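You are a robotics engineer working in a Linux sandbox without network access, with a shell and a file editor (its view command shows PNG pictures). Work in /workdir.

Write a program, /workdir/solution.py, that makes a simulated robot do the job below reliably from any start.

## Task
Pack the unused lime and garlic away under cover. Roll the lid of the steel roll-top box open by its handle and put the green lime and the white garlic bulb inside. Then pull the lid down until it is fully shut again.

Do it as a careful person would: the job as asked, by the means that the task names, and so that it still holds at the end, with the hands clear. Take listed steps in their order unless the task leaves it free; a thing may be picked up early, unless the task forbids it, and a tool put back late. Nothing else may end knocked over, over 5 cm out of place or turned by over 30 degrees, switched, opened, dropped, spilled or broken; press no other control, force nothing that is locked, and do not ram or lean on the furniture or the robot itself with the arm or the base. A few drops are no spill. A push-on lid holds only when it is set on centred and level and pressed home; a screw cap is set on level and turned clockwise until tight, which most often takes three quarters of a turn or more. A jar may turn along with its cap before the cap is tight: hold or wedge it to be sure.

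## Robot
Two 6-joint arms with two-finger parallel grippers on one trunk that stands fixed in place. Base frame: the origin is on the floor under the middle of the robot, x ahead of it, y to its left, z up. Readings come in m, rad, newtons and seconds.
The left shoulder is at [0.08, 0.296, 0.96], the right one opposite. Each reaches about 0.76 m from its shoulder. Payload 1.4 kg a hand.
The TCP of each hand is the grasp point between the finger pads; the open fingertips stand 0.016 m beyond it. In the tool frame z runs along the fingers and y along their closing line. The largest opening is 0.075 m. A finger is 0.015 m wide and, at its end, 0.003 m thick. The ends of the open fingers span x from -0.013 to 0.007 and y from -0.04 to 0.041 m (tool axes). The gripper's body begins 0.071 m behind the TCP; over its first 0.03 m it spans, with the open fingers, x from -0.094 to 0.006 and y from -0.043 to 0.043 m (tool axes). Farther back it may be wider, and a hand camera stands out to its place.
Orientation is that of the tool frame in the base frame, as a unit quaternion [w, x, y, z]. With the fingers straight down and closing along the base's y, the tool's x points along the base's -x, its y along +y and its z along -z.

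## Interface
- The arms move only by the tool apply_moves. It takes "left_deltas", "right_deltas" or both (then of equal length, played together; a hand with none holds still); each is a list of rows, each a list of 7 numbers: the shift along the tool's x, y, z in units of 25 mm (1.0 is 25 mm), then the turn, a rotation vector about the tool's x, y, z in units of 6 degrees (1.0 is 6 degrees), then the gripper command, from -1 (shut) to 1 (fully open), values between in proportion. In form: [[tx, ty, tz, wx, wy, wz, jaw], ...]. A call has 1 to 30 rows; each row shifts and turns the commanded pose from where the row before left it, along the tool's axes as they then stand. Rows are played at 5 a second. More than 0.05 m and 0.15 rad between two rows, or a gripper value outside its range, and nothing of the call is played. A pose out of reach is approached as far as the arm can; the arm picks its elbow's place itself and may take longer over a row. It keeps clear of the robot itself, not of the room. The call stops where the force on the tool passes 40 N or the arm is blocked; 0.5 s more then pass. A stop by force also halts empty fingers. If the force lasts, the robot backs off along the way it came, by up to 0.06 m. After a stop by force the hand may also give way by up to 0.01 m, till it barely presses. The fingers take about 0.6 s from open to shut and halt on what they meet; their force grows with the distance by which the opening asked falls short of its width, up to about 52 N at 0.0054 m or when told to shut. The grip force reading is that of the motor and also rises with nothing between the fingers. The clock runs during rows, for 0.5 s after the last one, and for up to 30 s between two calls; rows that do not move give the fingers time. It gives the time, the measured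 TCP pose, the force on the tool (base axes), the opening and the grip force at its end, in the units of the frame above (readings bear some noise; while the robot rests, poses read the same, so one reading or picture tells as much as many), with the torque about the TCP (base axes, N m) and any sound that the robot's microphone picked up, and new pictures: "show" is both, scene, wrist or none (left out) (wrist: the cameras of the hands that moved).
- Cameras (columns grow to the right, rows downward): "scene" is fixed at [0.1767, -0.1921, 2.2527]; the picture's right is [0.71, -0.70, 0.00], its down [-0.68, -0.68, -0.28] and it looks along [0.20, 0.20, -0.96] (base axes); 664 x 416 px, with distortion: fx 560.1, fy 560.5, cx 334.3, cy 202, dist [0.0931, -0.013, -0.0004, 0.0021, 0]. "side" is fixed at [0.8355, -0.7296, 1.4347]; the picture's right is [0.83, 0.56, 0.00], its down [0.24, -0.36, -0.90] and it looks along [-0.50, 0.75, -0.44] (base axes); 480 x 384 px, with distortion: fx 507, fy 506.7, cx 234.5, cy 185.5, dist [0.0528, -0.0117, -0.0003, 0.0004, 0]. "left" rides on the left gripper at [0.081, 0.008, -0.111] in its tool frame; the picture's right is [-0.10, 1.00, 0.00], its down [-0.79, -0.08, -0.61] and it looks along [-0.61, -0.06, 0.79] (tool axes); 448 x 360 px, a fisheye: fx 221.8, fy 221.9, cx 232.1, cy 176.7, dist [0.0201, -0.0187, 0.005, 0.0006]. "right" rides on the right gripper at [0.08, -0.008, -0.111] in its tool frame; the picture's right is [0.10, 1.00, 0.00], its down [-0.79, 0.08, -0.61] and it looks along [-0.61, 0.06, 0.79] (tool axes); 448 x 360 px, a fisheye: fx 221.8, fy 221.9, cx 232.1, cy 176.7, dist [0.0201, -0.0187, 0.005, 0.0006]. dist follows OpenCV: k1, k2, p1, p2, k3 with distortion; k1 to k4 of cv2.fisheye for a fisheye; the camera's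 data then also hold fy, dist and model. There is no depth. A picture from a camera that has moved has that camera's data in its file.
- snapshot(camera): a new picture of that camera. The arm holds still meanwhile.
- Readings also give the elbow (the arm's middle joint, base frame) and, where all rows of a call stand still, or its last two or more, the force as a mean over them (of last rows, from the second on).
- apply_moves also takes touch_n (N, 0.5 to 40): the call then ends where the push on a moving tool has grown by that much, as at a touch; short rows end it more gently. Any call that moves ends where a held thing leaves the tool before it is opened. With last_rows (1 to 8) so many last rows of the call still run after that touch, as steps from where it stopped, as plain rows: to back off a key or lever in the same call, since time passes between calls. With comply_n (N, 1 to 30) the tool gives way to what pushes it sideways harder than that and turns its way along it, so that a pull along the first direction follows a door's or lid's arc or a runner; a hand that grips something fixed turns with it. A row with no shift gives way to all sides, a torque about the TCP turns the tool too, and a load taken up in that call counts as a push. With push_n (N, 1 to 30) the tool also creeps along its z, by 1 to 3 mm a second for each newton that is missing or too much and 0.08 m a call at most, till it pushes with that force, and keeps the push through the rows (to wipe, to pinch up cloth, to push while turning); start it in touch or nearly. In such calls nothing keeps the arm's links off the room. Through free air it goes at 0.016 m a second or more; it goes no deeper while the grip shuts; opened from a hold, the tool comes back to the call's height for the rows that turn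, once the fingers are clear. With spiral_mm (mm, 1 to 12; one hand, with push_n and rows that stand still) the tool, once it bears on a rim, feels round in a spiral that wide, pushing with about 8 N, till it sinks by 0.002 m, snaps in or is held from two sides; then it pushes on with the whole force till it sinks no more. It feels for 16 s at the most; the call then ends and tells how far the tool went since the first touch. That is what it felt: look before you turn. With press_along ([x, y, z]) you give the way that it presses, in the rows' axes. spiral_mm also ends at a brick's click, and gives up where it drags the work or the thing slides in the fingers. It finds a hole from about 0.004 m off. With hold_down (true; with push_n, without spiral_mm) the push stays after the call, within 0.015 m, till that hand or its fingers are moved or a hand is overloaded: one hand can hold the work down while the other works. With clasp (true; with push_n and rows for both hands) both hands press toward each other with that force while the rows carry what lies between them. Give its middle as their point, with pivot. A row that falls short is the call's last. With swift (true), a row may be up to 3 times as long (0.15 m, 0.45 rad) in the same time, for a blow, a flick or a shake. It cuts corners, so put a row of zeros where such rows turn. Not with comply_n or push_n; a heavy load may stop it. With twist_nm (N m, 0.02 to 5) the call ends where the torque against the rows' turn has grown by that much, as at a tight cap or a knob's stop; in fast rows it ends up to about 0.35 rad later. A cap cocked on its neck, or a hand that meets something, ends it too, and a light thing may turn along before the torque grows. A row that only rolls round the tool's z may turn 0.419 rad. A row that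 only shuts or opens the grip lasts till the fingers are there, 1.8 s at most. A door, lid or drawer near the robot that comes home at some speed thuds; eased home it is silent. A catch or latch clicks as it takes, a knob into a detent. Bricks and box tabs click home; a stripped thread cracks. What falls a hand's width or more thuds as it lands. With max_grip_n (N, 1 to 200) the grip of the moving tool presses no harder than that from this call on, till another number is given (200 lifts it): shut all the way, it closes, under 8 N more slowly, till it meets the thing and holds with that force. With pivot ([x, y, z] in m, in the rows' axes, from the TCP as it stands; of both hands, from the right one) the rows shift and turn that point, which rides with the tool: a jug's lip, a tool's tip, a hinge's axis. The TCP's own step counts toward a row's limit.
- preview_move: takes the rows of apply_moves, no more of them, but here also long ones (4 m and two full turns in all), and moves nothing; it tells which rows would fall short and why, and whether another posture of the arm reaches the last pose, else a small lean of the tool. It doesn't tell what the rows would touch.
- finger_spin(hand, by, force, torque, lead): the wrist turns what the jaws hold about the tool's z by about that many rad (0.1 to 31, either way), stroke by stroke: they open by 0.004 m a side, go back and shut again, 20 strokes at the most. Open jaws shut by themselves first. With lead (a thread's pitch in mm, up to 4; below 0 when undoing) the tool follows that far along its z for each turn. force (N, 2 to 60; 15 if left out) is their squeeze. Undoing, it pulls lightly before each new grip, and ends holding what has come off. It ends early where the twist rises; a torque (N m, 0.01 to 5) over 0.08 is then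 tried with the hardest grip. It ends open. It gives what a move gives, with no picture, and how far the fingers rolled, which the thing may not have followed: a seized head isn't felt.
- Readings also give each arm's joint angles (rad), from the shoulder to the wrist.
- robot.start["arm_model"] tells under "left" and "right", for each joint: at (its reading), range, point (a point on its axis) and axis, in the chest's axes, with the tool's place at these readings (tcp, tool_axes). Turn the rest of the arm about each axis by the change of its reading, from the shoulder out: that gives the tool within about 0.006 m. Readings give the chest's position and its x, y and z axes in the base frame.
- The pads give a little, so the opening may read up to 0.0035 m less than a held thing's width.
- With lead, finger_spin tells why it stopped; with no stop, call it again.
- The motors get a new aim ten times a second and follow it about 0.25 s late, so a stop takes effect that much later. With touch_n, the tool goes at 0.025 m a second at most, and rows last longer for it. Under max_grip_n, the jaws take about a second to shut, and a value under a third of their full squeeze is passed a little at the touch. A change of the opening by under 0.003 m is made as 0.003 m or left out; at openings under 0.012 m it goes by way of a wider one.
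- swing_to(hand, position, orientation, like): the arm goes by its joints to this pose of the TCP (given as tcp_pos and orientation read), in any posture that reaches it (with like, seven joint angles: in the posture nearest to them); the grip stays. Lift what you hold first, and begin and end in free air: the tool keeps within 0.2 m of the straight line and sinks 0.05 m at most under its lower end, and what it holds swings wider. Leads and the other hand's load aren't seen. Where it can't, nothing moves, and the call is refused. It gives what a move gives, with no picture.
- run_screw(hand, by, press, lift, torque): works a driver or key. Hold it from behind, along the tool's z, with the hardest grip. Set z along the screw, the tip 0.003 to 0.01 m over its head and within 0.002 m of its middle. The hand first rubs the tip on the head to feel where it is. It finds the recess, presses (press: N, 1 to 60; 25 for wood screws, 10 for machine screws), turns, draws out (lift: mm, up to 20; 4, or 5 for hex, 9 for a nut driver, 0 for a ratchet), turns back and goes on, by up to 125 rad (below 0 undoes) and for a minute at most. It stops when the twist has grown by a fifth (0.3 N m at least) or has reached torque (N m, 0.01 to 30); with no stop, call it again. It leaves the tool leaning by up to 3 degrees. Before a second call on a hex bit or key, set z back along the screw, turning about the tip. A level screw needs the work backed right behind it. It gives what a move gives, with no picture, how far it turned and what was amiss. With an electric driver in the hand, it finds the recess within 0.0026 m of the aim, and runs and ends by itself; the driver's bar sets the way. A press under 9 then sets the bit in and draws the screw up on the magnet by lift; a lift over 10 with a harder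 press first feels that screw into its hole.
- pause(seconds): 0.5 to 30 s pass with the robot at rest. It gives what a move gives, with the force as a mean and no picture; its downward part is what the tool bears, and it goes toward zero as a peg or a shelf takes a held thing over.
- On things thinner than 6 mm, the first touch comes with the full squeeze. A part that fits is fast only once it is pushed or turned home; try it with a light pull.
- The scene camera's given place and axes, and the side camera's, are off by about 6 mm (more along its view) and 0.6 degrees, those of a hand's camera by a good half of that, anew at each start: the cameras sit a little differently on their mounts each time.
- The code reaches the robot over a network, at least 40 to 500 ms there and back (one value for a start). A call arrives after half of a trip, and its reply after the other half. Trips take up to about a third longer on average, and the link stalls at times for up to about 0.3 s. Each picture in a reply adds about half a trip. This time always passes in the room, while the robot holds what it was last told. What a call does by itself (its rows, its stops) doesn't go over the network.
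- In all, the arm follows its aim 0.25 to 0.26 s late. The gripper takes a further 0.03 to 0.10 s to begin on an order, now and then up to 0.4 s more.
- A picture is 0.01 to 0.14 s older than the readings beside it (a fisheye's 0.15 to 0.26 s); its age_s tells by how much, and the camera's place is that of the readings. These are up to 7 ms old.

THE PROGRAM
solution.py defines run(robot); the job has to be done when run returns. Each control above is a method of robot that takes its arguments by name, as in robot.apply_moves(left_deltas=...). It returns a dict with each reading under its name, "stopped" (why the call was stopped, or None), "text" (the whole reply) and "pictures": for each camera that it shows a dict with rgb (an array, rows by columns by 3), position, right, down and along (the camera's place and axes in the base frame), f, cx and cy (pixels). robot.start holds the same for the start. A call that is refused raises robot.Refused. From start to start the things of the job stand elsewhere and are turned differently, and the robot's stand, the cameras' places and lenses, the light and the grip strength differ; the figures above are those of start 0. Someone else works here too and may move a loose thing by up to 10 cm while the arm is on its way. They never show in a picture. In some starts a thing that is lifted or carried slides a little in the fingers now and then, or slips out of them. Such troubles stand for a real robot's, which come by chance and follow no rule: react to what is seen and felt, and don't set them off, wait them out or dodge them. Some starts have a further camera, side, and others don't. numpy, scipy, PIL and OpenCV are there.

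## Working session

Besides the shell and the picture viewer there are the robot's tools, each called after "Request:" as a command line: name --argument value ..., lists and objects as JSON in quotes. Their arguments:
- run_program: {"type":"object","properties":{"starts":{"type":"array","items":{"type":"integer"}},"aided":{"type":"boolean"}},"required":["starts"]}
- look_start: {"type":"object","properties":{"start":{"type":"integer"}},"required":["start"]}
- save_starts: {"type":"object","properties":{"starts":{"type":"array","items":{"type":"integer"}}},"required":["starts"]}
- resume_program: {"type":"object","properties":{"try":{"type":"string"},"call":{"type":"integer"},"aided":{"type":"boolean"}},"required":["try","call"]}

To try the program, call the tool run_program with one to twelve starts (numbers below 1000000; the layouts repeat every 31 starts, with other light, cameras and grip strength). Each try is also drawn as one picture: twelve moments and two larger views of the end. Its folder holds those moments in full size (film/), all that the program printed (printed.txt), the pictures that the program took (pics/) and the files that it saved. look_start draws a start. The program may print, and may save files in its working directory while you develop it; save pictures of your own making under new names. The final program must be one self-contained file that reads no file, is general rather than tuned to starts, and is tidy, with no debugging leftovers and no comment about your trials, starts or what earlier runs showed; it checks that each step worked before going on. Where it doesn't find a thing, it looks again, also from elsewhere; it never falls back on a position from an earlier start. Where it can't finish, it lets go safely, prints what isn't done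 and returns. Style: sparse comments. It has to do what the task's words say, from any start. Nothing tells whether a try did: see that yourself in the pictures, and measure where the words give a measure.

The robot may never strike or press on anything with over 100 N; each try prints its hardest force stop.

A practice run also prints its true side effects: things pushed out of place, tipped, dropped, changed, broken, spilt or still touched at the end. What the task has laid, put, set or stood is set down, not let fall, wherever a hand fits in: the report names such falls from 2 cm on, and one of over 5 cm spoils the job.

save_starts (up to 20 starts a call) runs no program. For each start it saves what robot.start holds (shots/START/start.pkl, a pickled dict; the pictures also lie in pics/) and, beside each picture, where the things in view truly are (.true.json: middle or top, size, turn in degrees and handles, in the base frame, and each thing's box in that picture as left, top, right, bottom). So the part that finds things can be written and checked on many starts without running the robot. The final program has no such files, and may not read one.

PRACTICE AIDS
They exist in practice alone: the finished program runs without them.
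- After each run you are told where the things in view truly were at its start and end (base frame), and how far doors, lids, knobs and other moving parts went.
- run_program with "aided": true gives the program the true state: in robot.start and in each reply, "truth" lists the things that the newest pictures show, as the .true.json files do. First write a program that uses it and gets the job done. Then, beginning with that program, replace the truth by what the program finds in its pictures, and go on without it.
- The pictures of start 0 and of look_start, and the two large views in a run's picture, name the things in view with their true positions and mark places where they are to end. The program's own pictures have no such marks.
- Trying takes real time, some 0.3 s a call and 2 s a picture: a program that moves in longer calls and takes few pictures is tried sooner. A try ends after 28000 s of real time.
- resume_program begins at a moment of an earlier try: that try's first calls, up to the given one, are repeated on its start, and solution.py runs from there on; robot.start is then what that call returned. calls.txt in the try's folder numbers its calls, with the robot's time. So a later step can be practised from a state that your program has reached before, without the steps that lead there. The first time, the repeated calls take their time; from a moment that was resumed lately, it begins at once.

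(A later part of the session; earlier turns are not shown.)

Request:
run_program --starts '[212,213,214,215,216,217,218,219,220,221]'

```text
start 212: the program ran to its end; ended at 256 s after 143 calls; force stops 0; side effects: none; picture: runs/026_start212/film.png
truly, at the start (base frame, m): steel roll-top box lid middle [0.565, -0.076, 1.026], turned to -0.0 degrees (shut 0.0, open 78.0); lime middle [0.512, 0.18, 0.933], turned 64.0 degrees; garlic bulb middle [0.417, -0.143, 0.936], turned 43.0 degrees; prep bowl middle [0.475, -0.37, 0.944], turned 90.0 degrees; teaspoon middle [0.595, -0.35, 0.917], turned 94.0 degrees; left pantry cupboard door middle [0.395, 0.273, 0.51], turned to 0.0 degrees (shut 0.0, open 108.0); kitchen roll middle [0.65, 0.37, 1.025], turned 90.0 degrees; steel roll-top box middle [0.631, -0.076, 1.002], turned -90.0 degrees; right pantry cupboard door middle [0.395, -0.071, 0.51], turned to 0.0 degrees (shut 0.0, open 108.0); top utensil unit drawer middle [0.591, -0.548, 0.779], slid to 0.0 (shut 0.0, open 0.47)
truly, at the end (base frame, m): steel roll-top box lid middle [0.571, -0.075, 1.026], turned to -0.0 degrees (shut 0.0, open 78.0); lime middle [0.591, 0.001, 0.943], turned 104.0 degrees; bread bin top [0.646, -0.077, 0.92], turned -91.0 degrees; garlic bulb middle [0.595, -0.143, 0.946], turned 17.0 degrees; prep bowl middle [0.475, -0.37, 0.944], turned 90.0 degrees; chopping board leaf middle [0.468, -0.669, 0.919], turned to -0.0 degrees (shut 180.0, open 0.0); teaspoon middle [0.595, -0.35, 0.917], turned 94.0 degrees; kitchen roll middle [0.65, 0.37, 1.025], turned 90.0 degrees; top utensil unit drawer middle [0.591, -0.548, 0.779], slid to 0.0 (shut 0.0, open 0.47)
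truly, parts that move: steel roll-top box lid turns from 0 (shut) to 78 (open) degrees: -0 at the start, -0 to 63.3 on the way, -0 at the end; left pantry cupboard door turns from 0 (shut) to 108 (open) degrees: 0 at the start, 0 to 0 on the way, 0 at the end; right pantry cupboard door turns from 0 (shut) to 108 (open) degrees: 0 at the start, 0 to 0 on the way, 0 at the end; top utensil unit drawer slides from 0 (shut) to 470 (open) mm: 0 at the start, 0 to 0 on the way, 0 at the end; chopping board leaf turns from 180 (shut) to 0 (open) degrees: -0 at the start, -0 to -0 on the way, -0 at the end
The lime and the garlic are in the box and its lid is shut.

start 213: the program ran to its end; ended at 282 s after 141 calls; force stops 0; side effects: none; picture: runs/026_start213/film.png
truly, at the start (base frame, m): steel roll-top box lid middle [0.665, -0.077, 1.026], turned to -0.0 degrees (shut 0.0, open 78.0); lime middle [0.527, 0.095, 0.933], turned 39.0 degrees; garlic bulb middle [0.524, -0.166, 0.936], turned -58.0 degrees; prep bowl middle [0.575, -0.37, 0.944], turned 90.0 degrees; teaspoon middle [0.695, -0.35, 0.917], turned 94.0 degrees; kitchen roll middle [0.75, 0.37, 1.025], turned 90.0 degrees; left pantry cupboard door middle [0.495, 0.273, 0.51], turned to 0.0 degrees (shut 0.0, open 108.0); top utensil unit drawer middle [0.691, -0.548, 0.779], slid to 0.0 (shut 0.0, open 0.47); chopping board leaf middle [0.568, -0.669, 0.919], turned to -0.0 degrees (shut 180.0, open 0.0); steel roll-top box middle [0.731, -0.077, 1.002], turned -90.0 degrees
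truly, at the end (base frame, m): steel roll-top box lid middle [0.674, -0.075, 1.026], turned to -0.0 degrees (shut 0.0, open 78.0); lime middle [0.676, -0.049, 0.943], turned 20.0 degrees; garlic bulb middle [0.686, -0.144, 0.946], turned -76.0 degrees; prep bowl middle [0.575, -0.37, 0.944], turned 90.0 degrees; chopping board leaf middle [0.568, -0.669, 0.919], turned to -0.0 degrees (shut 180.0, open 0.0)
truly, parts that move: steel roll-top box lid turns from 0 (shut) to 78 (open) degrees: -0 at the start, -0 to 63.7 on the way, -0 at the end; left pantry cupboard door turns from 0 (shut) to 108 (open) degrees: 0 at the start, 0 to 0 on the way, 0 at the end; top utensil unit drawer slides from 0 (shut) to 470 (open) mm: 0 at the start, 0 to 0 on the way, 0 at the end; chopping board leaf turns from 180 (shut) to 0 (open) degrees: -0 at the start, -0 to -0 on the way, -0 at the end; right pantry cupboard door turns from 0 (shut) to 108 (open) degrees: 0 at the start, 0 to 0 on the way, 0 at the end
The lime and the garlic are in the box and its lid is shut.

start 214: the program ran to its end; ended at 249 s after 141 calls; force stops 0; side effects: none; picture: runs/026_start214/film.png
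truly, at the start (base frame, m): steel roll-top box lid middle [0.565, 0.028, 1.026], turned to -0.0 degrees (shut 0.0, open 78.0); lime middle [0.421, 0.169, 0.933], turned 4.0 degrees; garlic bulb middle [0.381, -0.174, 0.936], turned -103.0 degrees; prep bowl middle [0.475, -0.37, 0.944], turned 90.0 degrees; teaspoon middle [0.595, -0.35, 0.917], turned 94.0 degrees; chopping board leaf middle [0.468, -0.669, 0.919], turned to -0.0 degrees (shut 180.0, open 0.0); top utensil unit drawer middle [0.591, -0.548, 0.779], slid to 0.0 (shut 0.0, open 0.47); left pantry cupboard door middle [0.395, 0.273, 0.51], turned to 0.0 degrees (shut 0.0, open 108.0); kitchen roll middle [0.65, 0.37, 1.025], turned 90.0 degrees; second utensil unit drawer middle [0.591, -0.548, 0.635], slid to 0.0 (shut 0.0, open 0.47); steel roll-top box middle [0.631, 0.028, 1.002], turned -90.0 degrees
truly, at the end (base frame, m): steel roll-top box lid middle [0.569, 0.028, 1.026], turned to -0.0 degrees (shut 0.0, open 78.0); lime middle [0.587, 0.1, 0.943], turned 17.0 degrees; garlic bulb middle [0.589, -0.043, 0.946], turned -127.0 degrees; prep bowl middle [0.475, -0.37, 0.944], turned 90.0 degrees; chopping board leaf middle [0.468, -0.669, 0.919], turned to -0.0 degrees (shut 180.0, open 0.0); teaspoon middle [0.595, -0.35, 0.917], turned 94.0 degrees; kitchen roll middle [0.65, 0.37, 1.025], turned 90.0 degrees; top utensil unit drawer middle [0.591, -0.548, 0.779], slid to 0.0 (shut 0.0, open 0.47)
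truly, parts that move: steel roll-top box lid turns from 0 (shut) to 78 (open) degrees: -0 at the start, -0 to 63.1 on the way, -0 at the end; chopping board leaf turns from 180 (shut) to 0 (open) degrees: -0 at the start, -0 to -0 on the way, -0 at the end; top utensil unit drawer slides from 0 (shut) to 470 (open) mm: 0 at the start, 0 to 0 on the way, 0 at the end; left pantry cupboard door turns from 0 (shut) to 108 (open) degrees: 0 at the start, 0 to 0 on the way, 0 at the end; second utensil unit drawer slides from 0 (shut) to 470 (open) mm: 0 at the start, 0 to 0 on the way, 0 at the end; right pantry cupboard door turns from 0 (shut) to 108 (open) degrees: 0 at the start, 0 to 0 on the way, 0 at the end
The lime and the garlic are in the box and its lid is shut.

start 215: the program ran to its end; ended at 323 s after 160 calls; force stops 0; side effects: none; picture: runs/026_start215/film.png
truly, at the start (base frame, m): steel roll-top box lid middle [0.515, 0.024, 1.026], turned to -0.0 degrees (shut 0.0, open 78.0); lime middle [0.396, 0.09, 0.933], turned 47.0 degrees; garlic bulb middle [0.463, -0.234, 0.936], turned -59.0 degrees; prep bowl middle [0.425, -0.37, 0.944], turned 90.0 degrees; kitchen roll middle [0.6, 0.37, 1.025], turned 90.0 degrees; chopping board leaf middle [0.418, -0.669, 0.919], turned to -0.0 degrees (shut 180.0, open 0.0); teaspoon middle [0.545, -0.35, 0.917], turned 94.0 degrees; top utensil unit drawer middle [0.541, -0.548, 0.779], slid to 0.0 (shut 0.0, open 0.47); steel roll-top box middle [0.581, 0.024, 1.002], turned -90.0 degrees; folding chopping board middle [0.594, -0.667, 0.919], turned 90.0 degrees
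truly, at the end (base frame, m): steel roll-top box lid middle [0.519, 0.024, 1.026], turned to -0.0 degrees (shut 0.0, open 78.0); lime middle [0.529, 0.104, 0.943], turned -3.0 degrees; garlic bulb middle [0.528, -0.049, 0.946], turned -56.0 degrees; prep bowl middle [0.425, -0.37, 0.944], turned 90.0 degrees; chopping board leaf middle [0.418, -0.669, 0.919], turned to -0.0 degrees (shut 180.0, open 0.0); teaspoon middle [0.545, -0.35, 0.917], turned 94.0 degrees; kitchen roll middle [0.6, 0.37, 1.025], turned 90.0 degrees; top utensil unit drawer middle [0.541, -0.548, 0.779], slid to 0.0 (shut 0.0, open 0.47); folding chopping board middle [0.594, -0.667, 0.919], turned 90.0 degrees
truly, parts that move: steel roll-top box lid turns from 0 (shut) to 78 (open) degrees: -0 at the start, -0 to 63.3 on the way, -0 at the end; chopping board leaf turns from 180 (shut) to 0 (open) degrees: -0 at the start, -0 to -0 on the way, -0 at the end; top utensil unit drawer slides from 0 (shut) to 470 (open) mm: 0 at the start, 0 to 0 on the way, 0 at the end; salt mill head turns from 0 (shut) to 360 (open) degrees: 0 at the start, 0 to 0 on the way, 0 at the end; second utensil unit drawer slides from 0 (shut) to 470 (open) mm: 0 at the start, 0 to 0 on the way, 0 at the end
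The lime and the garlic are in the box and its lid is shut.

start 216: the program ran to its end; ended at 255 s after 140 calls; force stops 0; side effects: none; picture: runs/026_start216/film.png
truly, at the start (base frame, m): steel roll-top box lid middle [0.515, 0.077, 1.026], turned to -0.0 degrees (shut 0.0, open 78.0); lime middle [0.327, 0.169, 0.933], turned -142.0 degrees; garlic bulb middle [0.336, -0.175, 0.936], turned -92.0 degrees; prep bowl middle [0.425, -0.32, 0.944], turned 90.0 degrees; chopping board leaf middle [0.418, -0.619, 0.919], turned to -0.0 degrees (shut 180.0, open 0.0); kitchen roll middle [0.6, 0.42, 1.025], turned 90.0 degrees; teaspoon middle [0.545, -0.3, 0.917], turned 94.0 degrees; steel roll-top box middle [0.581, 0.077, 1.002], turned -90.0 degrees; top utensil unit drawer middle [0.541, -0.498, 0.779], slid to 0.0 (shut 0.0, open 0.47); folding chopping board middle [0.594, -0.617, 0.919], turned 90.0 degrees
truly, at the end (base frame, m): steel roll-top box lid middle [0.519, 0.077, 1.026], turned to -0.0 degrees (shut 0.0, open 78.0); lime middle [0.546, 0.152, 0.943], turned -142.0 degrees; garlic bulb middle [0.539, 0.016, 0.946], turned -111.0 degrees; prep bowl middle [0.425, -0.32, 0.944], turned 90.0 degrees; chopping board leaf middle [0.418, -0.619, 0.919], turned to -0.0 degrees (shut 180.0, open 0.0); kitchen roll middle [0.6, 0.42, 1.025], turned 90.0 degrees; teaspoon middle [0.545, -0.3, 0.917], turned 94.0 degrees; folding chopping board middle [0.594, -0.617, 0.919], turned 90.0 degrees; top utensil unit drawer middle [0.541, -0.498, 0.779], slid to 0.0 (shut 0.0, open 0.47)
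truly, parts that move: steel roll-top box lid turns from 0 (shut) to 78 (open) degrees: -0 at the start, -0 to 63.3 on the way, -0 at the end; chopping board leaf turns from 180 (shut) to 0 (open) degrees: -0 at the start, -0 to -0 on the way, -0 at the end; top utensil unit drawer slides from 0 (shut) to 470 (open) mm: 0 at the start, 0 to 0 on the way, 0 at the end; right pantry cupboard door turns from 0 (shut) to 108 (open) degrees: 0 at the start, 0 to 0 on the way, 0 at the end; salt mill head turns from 0 (shut) to 360 (open) degrees: 0 at the start, 0 to 0 on the way, 0 at the end; left pantry cupboard door turns from 0 (shut) to 108 (open) degrees: 0 at the start, 0 to 0 on the way, 0 at the end
The lime and the garlic are in the box and its lid is shut.

start 217: the program ran to its end; ended at 246 s after 135 calls; force stops 0; side effects: none; picture: runs/026_start217/film.png
truly, at the start (base frame, m): steel roll-top box lid middle [0.54, 0.047, 1.026], turned to -0.0 degrees (shut 0.0, open 78.0); lime middle [0.424, 0.18, 0.933], turned -107.0 degrees; garlic bulb middle [0.393, -0.181, 0.936], turned -43.0 degrees; prep bowl middle [0.475, -0.32, 0.944], turned 90.0 degrees; chopping board leaf middle [0.468, -0.619, 0.919], turned to -0.0 degrees (shut 180.0, open 0.0); teaspoon middle [0.595, -0.3, 0.917], turned 94.0 degrees; top utensil unit drawer middle [0.591, -0.498, 0.779], slid to 0.0 (shut 0.0, open 0.47); left pantry cupboard door middle [0.395, 0.323, 0.51], turned to 0.0 degrees (shut 0.0, open 108.0); steel roll-top box middle [0.606, 0.047, 1.002], turned -90.0 degrees; second utensil unit drawer middle [0.591, -0.498, 0.635], slid to 0.0 (shut 0.0, open 0.47); kitchen roll middle [0.65, 0.42, 1.025], turned 90.0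 degrees; folding chopping board middle [0.644, -0.617, 0.919], turned 90.0 degrees
truly, at the end (base frame, m): steel roll-top box lid middle [0.544, 0.047, 1.026], turned to -0.0 degrees (shut 0.0, open 78.0); lime middle [0.577, 0.115, 0.943], turned -94.0 degrees; garlic bulb middle [0.566, -0.027, 0.946], turned -63.0 degrees; prep bowl middle [0.475, -0.32, 0.944], turned 90.0 degrees; chopping board leaf middle [0.468, -0.619, 0.919], turned to -0.0 degrees (shut 180.0, open 0.0); kitchen roll middle [0.65, 0.42, 1.025], turned 90.0 degrees; teaspoon middle [0.595, -0.3, 0.917], turned 94.0 degrees; top utensil unit drawer middle [0.591, -0.498, 0.779], slid to 0.0 (shut 0.0, open 0.47); folding chopping board middle [0.644, -0.617, 0.919], turned 90.0 degrees
truly, parts that move: steel roll-top box lid turns from 0 (shut) to 78 (open) degrees: -0 at the start, -0 to 63.2 on the way, -0 at the end; chopping board leaf turns from 180 (shut) to 0 (open) degrees: -0 at the start, -0 to -0 on the way, -0 at the end; top utensil unit drawer slides from 0 (shut) to 470 (open) mm: 0 at the start, 0 to 0 on the way, 0 at the end; left pantry cupboard door turns from 0 (shut) to 108 (open) degrees: 0 at the start, 0 to 0 on the way, 0 at the end; second utensil unit drawer slides from 0 (shut) to 470 (open) mm: 0 at the start, 0 to 0 on the way, 0 at the end; right pantry cupboard door turns from 0 (shut) to 108 (open) degrees: 0 at the start, 0 to 0 on the way, 0 at the end
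The lime and the garlic are in the box and its lid is shut.

start 218: the program ran to its end; ended at 256 s after 141 calls; force stops 0; side effects: none; picture: runs/026_start218/film.png
truly, at the start (base frame, m): steel roll-top box lid middle [0.565, -0.022, 1.026], turned to -0.0 degrees (shut 0.0, open 78.0); lime middle [0.507, 0.244, 0.933], turned -28.0 degrees; garlic bulb middle [0.393, -0.155, 0.936], turned 42.0 degrees; prep bowl middle [0.475, -0.32, 0.944], turned 90.0 degrees; teaspoon middle [0.595, -0.3, 0.917], turned 94.0 degrees; left pantry cupboard door middle [0.395, 0.323, 0.51], turned to 0.0 degrees (shut 0.0, open 108.0); top utensil unit drawer middle [0.591, -0.498, 0.779], slid to 0.0 (shut 0.0, open 0.47); chopping board leaf middle [0.468, -0.619, 0.919], turned to -0.0 degrees (shut 180.0, open 0.0); kitchen roll middle [0.65, 0.42, 1.025], turned 90.0 degrees; steel roll-top box middle [0.631, -0.022, 1.002], turned -90.0 degrees; right pantry cupboard door middle [0.395, -0.021, 0.51], turned to 0.0 degrees (shut 0.0, open 108.0)
truly, at the end (base frame, m): steel roll-top box lid middle [0.569, -0.021, 1.026], turned to -0.0 degrees (shut 0.0, open 78.0); lime middle [0.603, 0.05, 0.943], turned -18.0 degrees; bread bin top [0.644, -0.022, 0.92], turned -91.0 degrees; garlic bulb middle [0.595, -0.088, 0.946], turned 15.0 degrees; prep bowl middle [0.475, -0.32, 0.944], turned 90.0 degrees; chopping board leaf middle [0.468, -0.619, 0.919], turned to -0.0 degrees (shut 180.0, open 0.0); kitchen roll middle [0.65, 0.42, 1.025], turned 90.0 degrees; teaspoon middle [0.595, -0.3, 0.917], turned 94.0 degrees; folding chopping board middle [0.644, -0.617, 0.919], turned 90.0 degrees; top utensil unit drawer middle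 [0.591, -0.498, 0.779], slid to 0.0 (shut 0.0, open 0.47)
truly, parts that move: steel roll-top box lid turns from 0 (shut) to 78 (open) degrees: -0 at the start, -0 to 63.4 on the way, -0 at the end; left pantry cupboard door turns from 0 (shut) to 108 (open) degrees: 0 at the start, 0 to 0 on the way, 0 at the end; top utensil unit drawer slides from 0 (shut) to 470 (open) mm: 0 at the start, 0 to 0 on the way, 0 at the end; chopping board leaf turns from 180 (shut) to 0 (open) degrees: -0 at the start, -0 to -0 on the way, -0 at the end; right pantry cupboard door turns from 0 (shut) to 108 (open) degrees: 0 at the start, 0 to 0 on the way, 0 at the end
The lime and the garlic are in the box and its lid is shut.

start 219: the program ran to its end; ended at 242 s after 138 calls; force stops 0; side effects: none; picture: runs/026_start219/film.png
truly, at the start (base frame, m): steel roll-top box lid middle [0.565, -0.074, 1.026], turned to -0.0 degrees (shut 0.0, open 78.0); lime middle [0.424, 0.127, 0.933], turned -15.0 degrees; garlic bulb middle [0.4, -0.171, 0.936], turned 66.0 degrees; prep bowl middle [0.475, -0.37, 0.944], turned 90.0 degrees; teaspoon middle [0.595, -0.35, 0.917], turned 94.0 degrees; chopping board leaf middle [0.468, -0.669, 0.919], turned to -0.0 degrees (shut 180.0, open 0.0); top utensil unit drawer middle [0.591, -0.548, 0.779], slid to 0.0 (shut 0.0, open 0.47); left pantry cupboard door middle [0.395, 0.273, 0.51], turned to 0.0 degrees (shut 0.0, open 108.0); kitchen roll middle [0.65, 0.37, 1.025], turned 90.0 degrees; second utensil unit drawer middle [0.591, -0.548, 0.635], slid to 0.0 (shut 0.0, open 0.47)
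truly, at the end (base frame, m): steel roll-top box lid middle [0.569, -0.073, 1.026], turned to -0.0 degrees (shut 0.0, open 78.0); lime middle [0.587, 0.004, 0.943], turned 2.0 degrees; bread bin top [0.645, -0.074, 0.92], turned -91.0 degrees; garlic bulb middle [0.591, -0.142, 0.946], turned 45.0 degrees; prep bowl middle [0.475, -0.37, 0.944], turned 90.0 degrees; chopping board leaf middle [0.468, -0.669, 0.919], turned to -0.0 degrees (shut 180.0, open 0.0); teaspoon middle [0.595, -0.35, 0.917], turned 94.0 degrees; kitchen roll middle [0.65, 0.37, 1.025], turned 90.0 degrees; top utensil unit drawer middle [0.591, -0.548, 0.779], slid to 0.0 (shut 0.0, open 0.47)
truly, parts that move: steel roll-top box lid turns from 0 (shut) to 78 (open) degrees: -0 at the start, -0 to 63.1 on the way, -0 at the end; chopping board leaf turns from 180 (shut) to 0 (open) degrees: -0 at the start, -0 to -0 on the way, -0 at the end; top utensil unit drawer slides from 0 (shut) to 470 (open) mm: 0 at the start, 0 to 0 on the way, 0 at the end; left pantry cupboard door turns from 0 (shut) to 108 (open) degrees: 0 at the start, 0 to 0 on the way, 0 at the end; second utensil unit drawer slides from 0 (shut) to 470 (open) mm: 0 at the start, 0 to 0 on the way, 0 at the end; right pantry cupboard door turns from 0 (shut) to 108 (open) degrees: 0 at the start, 0 to 0 on the way, 0 at the end
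The lime and the garlic are in the box and its lid is shut.

start 220: the program ran to its end; ended at 313 s after 143 calls; force stops 0; side effects: none; picture: runs/026_start220/film.png
truly, at the start (base frame, m): steel roll-top box lid middle [0.565, -0.077, 1.026], turned to -0.0 degrees (shut 0.0, open 78.0); lime middle [0.378, 0.157, 0.933], turned -46.0 degrees; garlic bulb middle [0.387, -0.245, 0.936], turned -87.0 degrees; prep bowl middle [0.475, -0.37, 0.944], turned 90.0 degrees; teaspoon middle [0.595, -0.35, 0.917], turned 94.0 degrees; chopping board leaf middle [0.468, -0.669, 0.919], turned to -0.0 degrees (shut 180.0, open 0.0); top utensil unit drawer middle [0.591, -0.548, 0.779], slid to 0.0 (shut 0.0, open 0.47); kitchen roll middle [0.65, 0.37, 1.025], turned 90.0 degrees; left pantry cupboard door middle [0.395, 0.273, 0.51], turned to 0.0 degrees (shut 0.0, open 108.0); second utensil unit drawer middle [0.591, -0.548, 0.635], slid to 0.0 (shut 0.0, open 0.47)
truly, at the end (base frame, m): steel roll-top box lid middle [0.569, -0.076, 1.026], turned to -0.0 degrees (shut 0.0, open 78.0); lime middle [0.591, -0.007, 0.943], turned -19.0 degrees; bread bin top [0.645, -0.077, 0.92], turned -91.0 degrees; garlic bulb middle [0.59, -0.152, 0.946], turned -74.0 degrees; prep bowl middle [0.475, -0.37, 0.944], turned 90.0 degrees; chopping board leaf middle [0.468, -0.669, 0.919], turned to -0.0 degrees (shut 180.0, open 0.0); teaspoon middle [0.595, -0.35, 0.917], turned 94.0 degrees; kitchen roll middle [0.65, 0.37, 1.025], turned 90.0 degrees; top utensil unit drawer middle [0.591, -0.548, 0.779], slid to 0.0 (shut 0.0, open 0.47)
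truly, parts that move: steel roll-top box lid turns from 0 (shut) to 78 (open) degrees: -0 at the start, -0 to 63.1 on the way, -0 at the end; chopping board leaf turns from 180 (shut) to 0 (open) degrees: -0 at the start, -0 to -0 on the way, -0 at the end; top utensil unit drawer slides from 0 (shut) to 470 (open) mm: 0 at the start, 0 to 0 on the way, 0 at the end; left pantry cupboard door turns from 0 (shut) to 108 (open) degrees: 0 at the start, 0 to 0 on the way, 0 at the end; second utensil unit drawer slides from 0 (shut) to 470 (open) mm: 0 at the start, 0 to 0 on the way, 0 at the end
The lime and the garlic are in the box and its lid is shut.

start 221: the program ran to its end; ended at 249 s after 146 calls; force stops 0; side effects: none; picture: runs/026_start221/film.png
truly, at the start (base frame, m): steel roll-top box lid middle [0.565, -0.123, 1.026], turned to -0.0 degrees (shut 0.0, open 78.0); lime middle [0.47, 0.12, 0.933], turned 138.0 degrees; garlic bulb middle [0.442, -0.266, 0.936], turned -171.0 degrees; prep bowl middle [0.475, -0.42, 0.944], turned 90.0 degrees; teaspoon middle [0.595, -0.4, 0.917], turned 94.0 degrees; kitchen roll middle [0.65, 0.32, 1.025], turned 90.0 degrees; left pantry cupboard door middle [0.395, 0.223, 0.51], turned to 0.0 degrees (shut 0.0, open 108.0); steel roll-top box middle [0.631, -0.123, 1.002], turned -90.0 degrees; right pantry cupboard door middle [0.395, -0.121, 0.51], turned to 0.0 degrees (shut 0.0, open 108.0)
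truly, at the end (base frame, m): steel roll-top box lid middle [0.569, -0.122, 1.026], turned to -0.0 degrees (shut 0.0, open 78.0); lime middle [0.596, -0.053, 0.943], turned 163.0 degrees; bread bin top [0.645, -0.124, 0.92], turned -91.0 degrees; garlic bulb middle [0.593, -0.197, 0.946], turned -176.0 degrees; prep bowl middle [0.475, -0.42, 0.944], turned 90.0 degrees; chopping board leaf middle [0.468, -0.719, 0.919], turned to -0.0 degrees (shut 180.0, open 0.0); teaspoon middle [0.595, -0.4, 0.917], turned 94.0 degrees; kitchen roll middle [0.65, 0.32, 1.025], turned 90.0 degrees
truly, parts that move: steel roll-top box lid turns from 0 (shut) to 78 (open) degrees: -0 at the start, -0 to 63.8 on the way, -0 at the end; left pantry cupboard door turns from 0 (shut) to 108 (open) degrees: 0 at the start, 0 to 0 on the way, 0 at the end; right pantry cupboard door turns from 0 (shut) to 108 (open) degrees: 0 at the start, 0 to 0 on the way, 0 at the end; chopping board leaf turns from 180 (shut) to 0 (open) degrees: -0 at the start, -0 to -0 on the way, -0 at the end; top utensil unit drawer slides from 0 (shut) to 470 (open) mm: 0 at the start, 0 to 0 on the way, 0 at the end
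The lime and the garlic are in the box and its lid is shut.
```

View /workdir/runs/026_start215/film.png

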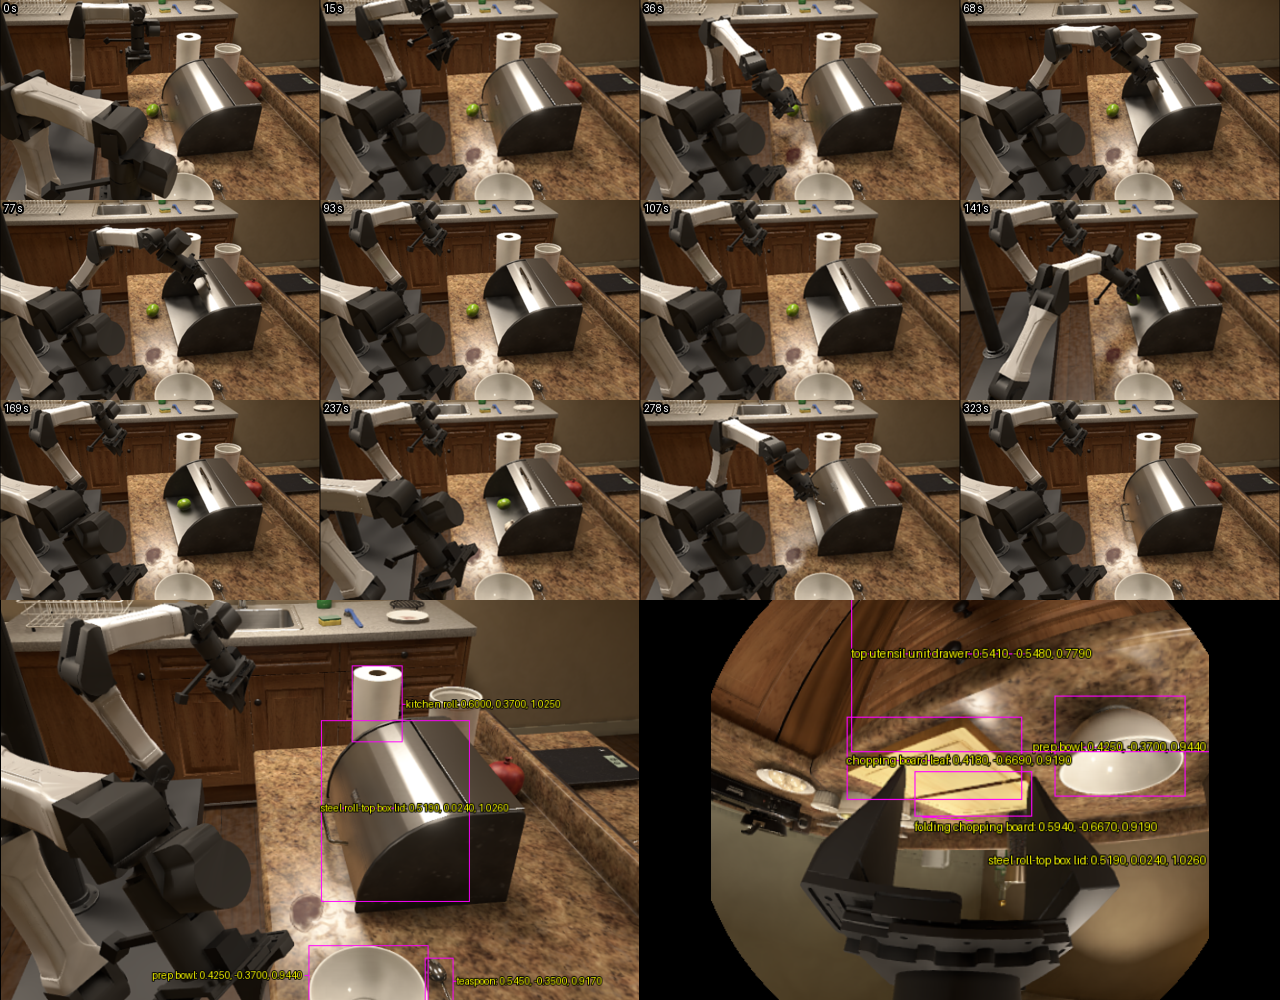

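```bash
cd /workdir; awk '{printf "%s:%s%s ", $1,$2,substr($4,1,1)}' runs/026_start215/calls.txt; echo; ls runs/026_start215/pics | grep png | tr '\n' ' '
```

```text
1:3.5a 2:6.8a 3:7.0s 4:9.8s 5:15.3a 6:15.6s 7:21.2a 8:28.2a 9:29.3a 10:29.5s 11:30.1s 12:32.7a 13:34.1a 14:34.3s 15:36.0a 16:37.7a 17:39.1a 18:42.8a 19:45.2a 20:46.9a 21:48.6a 22:50.4a 23:52.1a 24:52.4s 25:54.9a 26:56.8a 27:57.0s 28:59.4a 29:61.3a 30:61.5s 31:63.9a 32:65.6a 33:65.8s 34:67.9a 35:68.1s 36:70.1a 37:70.4s 38:72.3a 39:72.6s 40:74.5a 41:74.8s 42:76.8a 43:77.0s 44:78.7a 45:79.0s 46:80.7a 47:82.7a 48:85.8a 49:86.0s 50:92.8a 51:93.0s 52:93.7s 53:95.1s 54:100.6a 55:100.8s 56:106.5a 57:113.9a 58:115.2a 59:116.6a 60:116.8s 61:119.2a 62:120.6a 63:120.8s 64:122.9a 65:124.9a 66:126.2a 67:130.6a 68:132.4a 69:133.8a 70:135.1a 71:136.5a 72:140.6a 73:142.0a 74:143.3a 75:145.3a 76:146.6a 77:148.8a 78:150.1a 79:152.1a 80:155.0a 81:155.3s 82:162.2a 83:167.1a 84:167.3s 85:168.9s 86:174.4a 87:174.6s 88:180.3a 89:185.3a 90:186.7a 91:186.9s 92:189.3a 93:190.7a 94:190.9s 95:192.9a 96:194.2a 97:196.2a 98:199.9a 99:201.8a 100:203.2a 101:204.5a 102:210.3a 103:211.6a 104:212.9a 105:215.5a 106:216.8a 107:218.2a 108:220.1a 109:221.5a 110:223.6a 111:224.9a 112:226.9a 113:229.8a 114:230.1s 115:237.0a 116:239.1a 117:239.3s 118:247.4a 119:248.4a 120:248.6s 121:251.1a 122:252.5a 123:253.8a 124:255.2a 125:256.5a 126:258.2a 127:259.6a 128:263.1a 129:265.5a 130:267.4a 131:269.4a 132:269.6s 133:271.9a 134:273.9a 135:274.1s 136:276.4a 137:278.4a 138:278.6s 139:280.9a 140:282.9a 141:283.1s 142:285.2a 143:286.7a 144:289.1a 145:291.4a 146:293.6a 147:295.5a 148:297.5a 149:299.4a 150:301.4a 151:303.3a 152:305.2a 153:307.2a 154:308.7a 155:310.7a 156:313.8a 157:314.1s 158:321.2a 159:322.4a 160:322.6s 
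000_left.png 000_right.png 000_scene.png 000_side.png 004_scene.png 005_scene.png 008_left.png 014_left.png 015_scene.png 018_left.png 031_left.png 035_left.png 039_left.png 042_scene.png 044_scene.png 046_scene.png 048_scene.png 050_scene.png 052_scene.png 054_scene.png 059_left.png 062_scene.png 063_scene.png 064_scene.png 067_left.png 074_right.png 078_right.png 099_right.png 103_scene.png 104_scene.png 106_left.png 111_right.png 115_right.png 138_right.png 142_scene.png 145_scene.png 158_left.png 161_left.png 165_left.png 168_left.png 186_left.png 189_scene.png 
```

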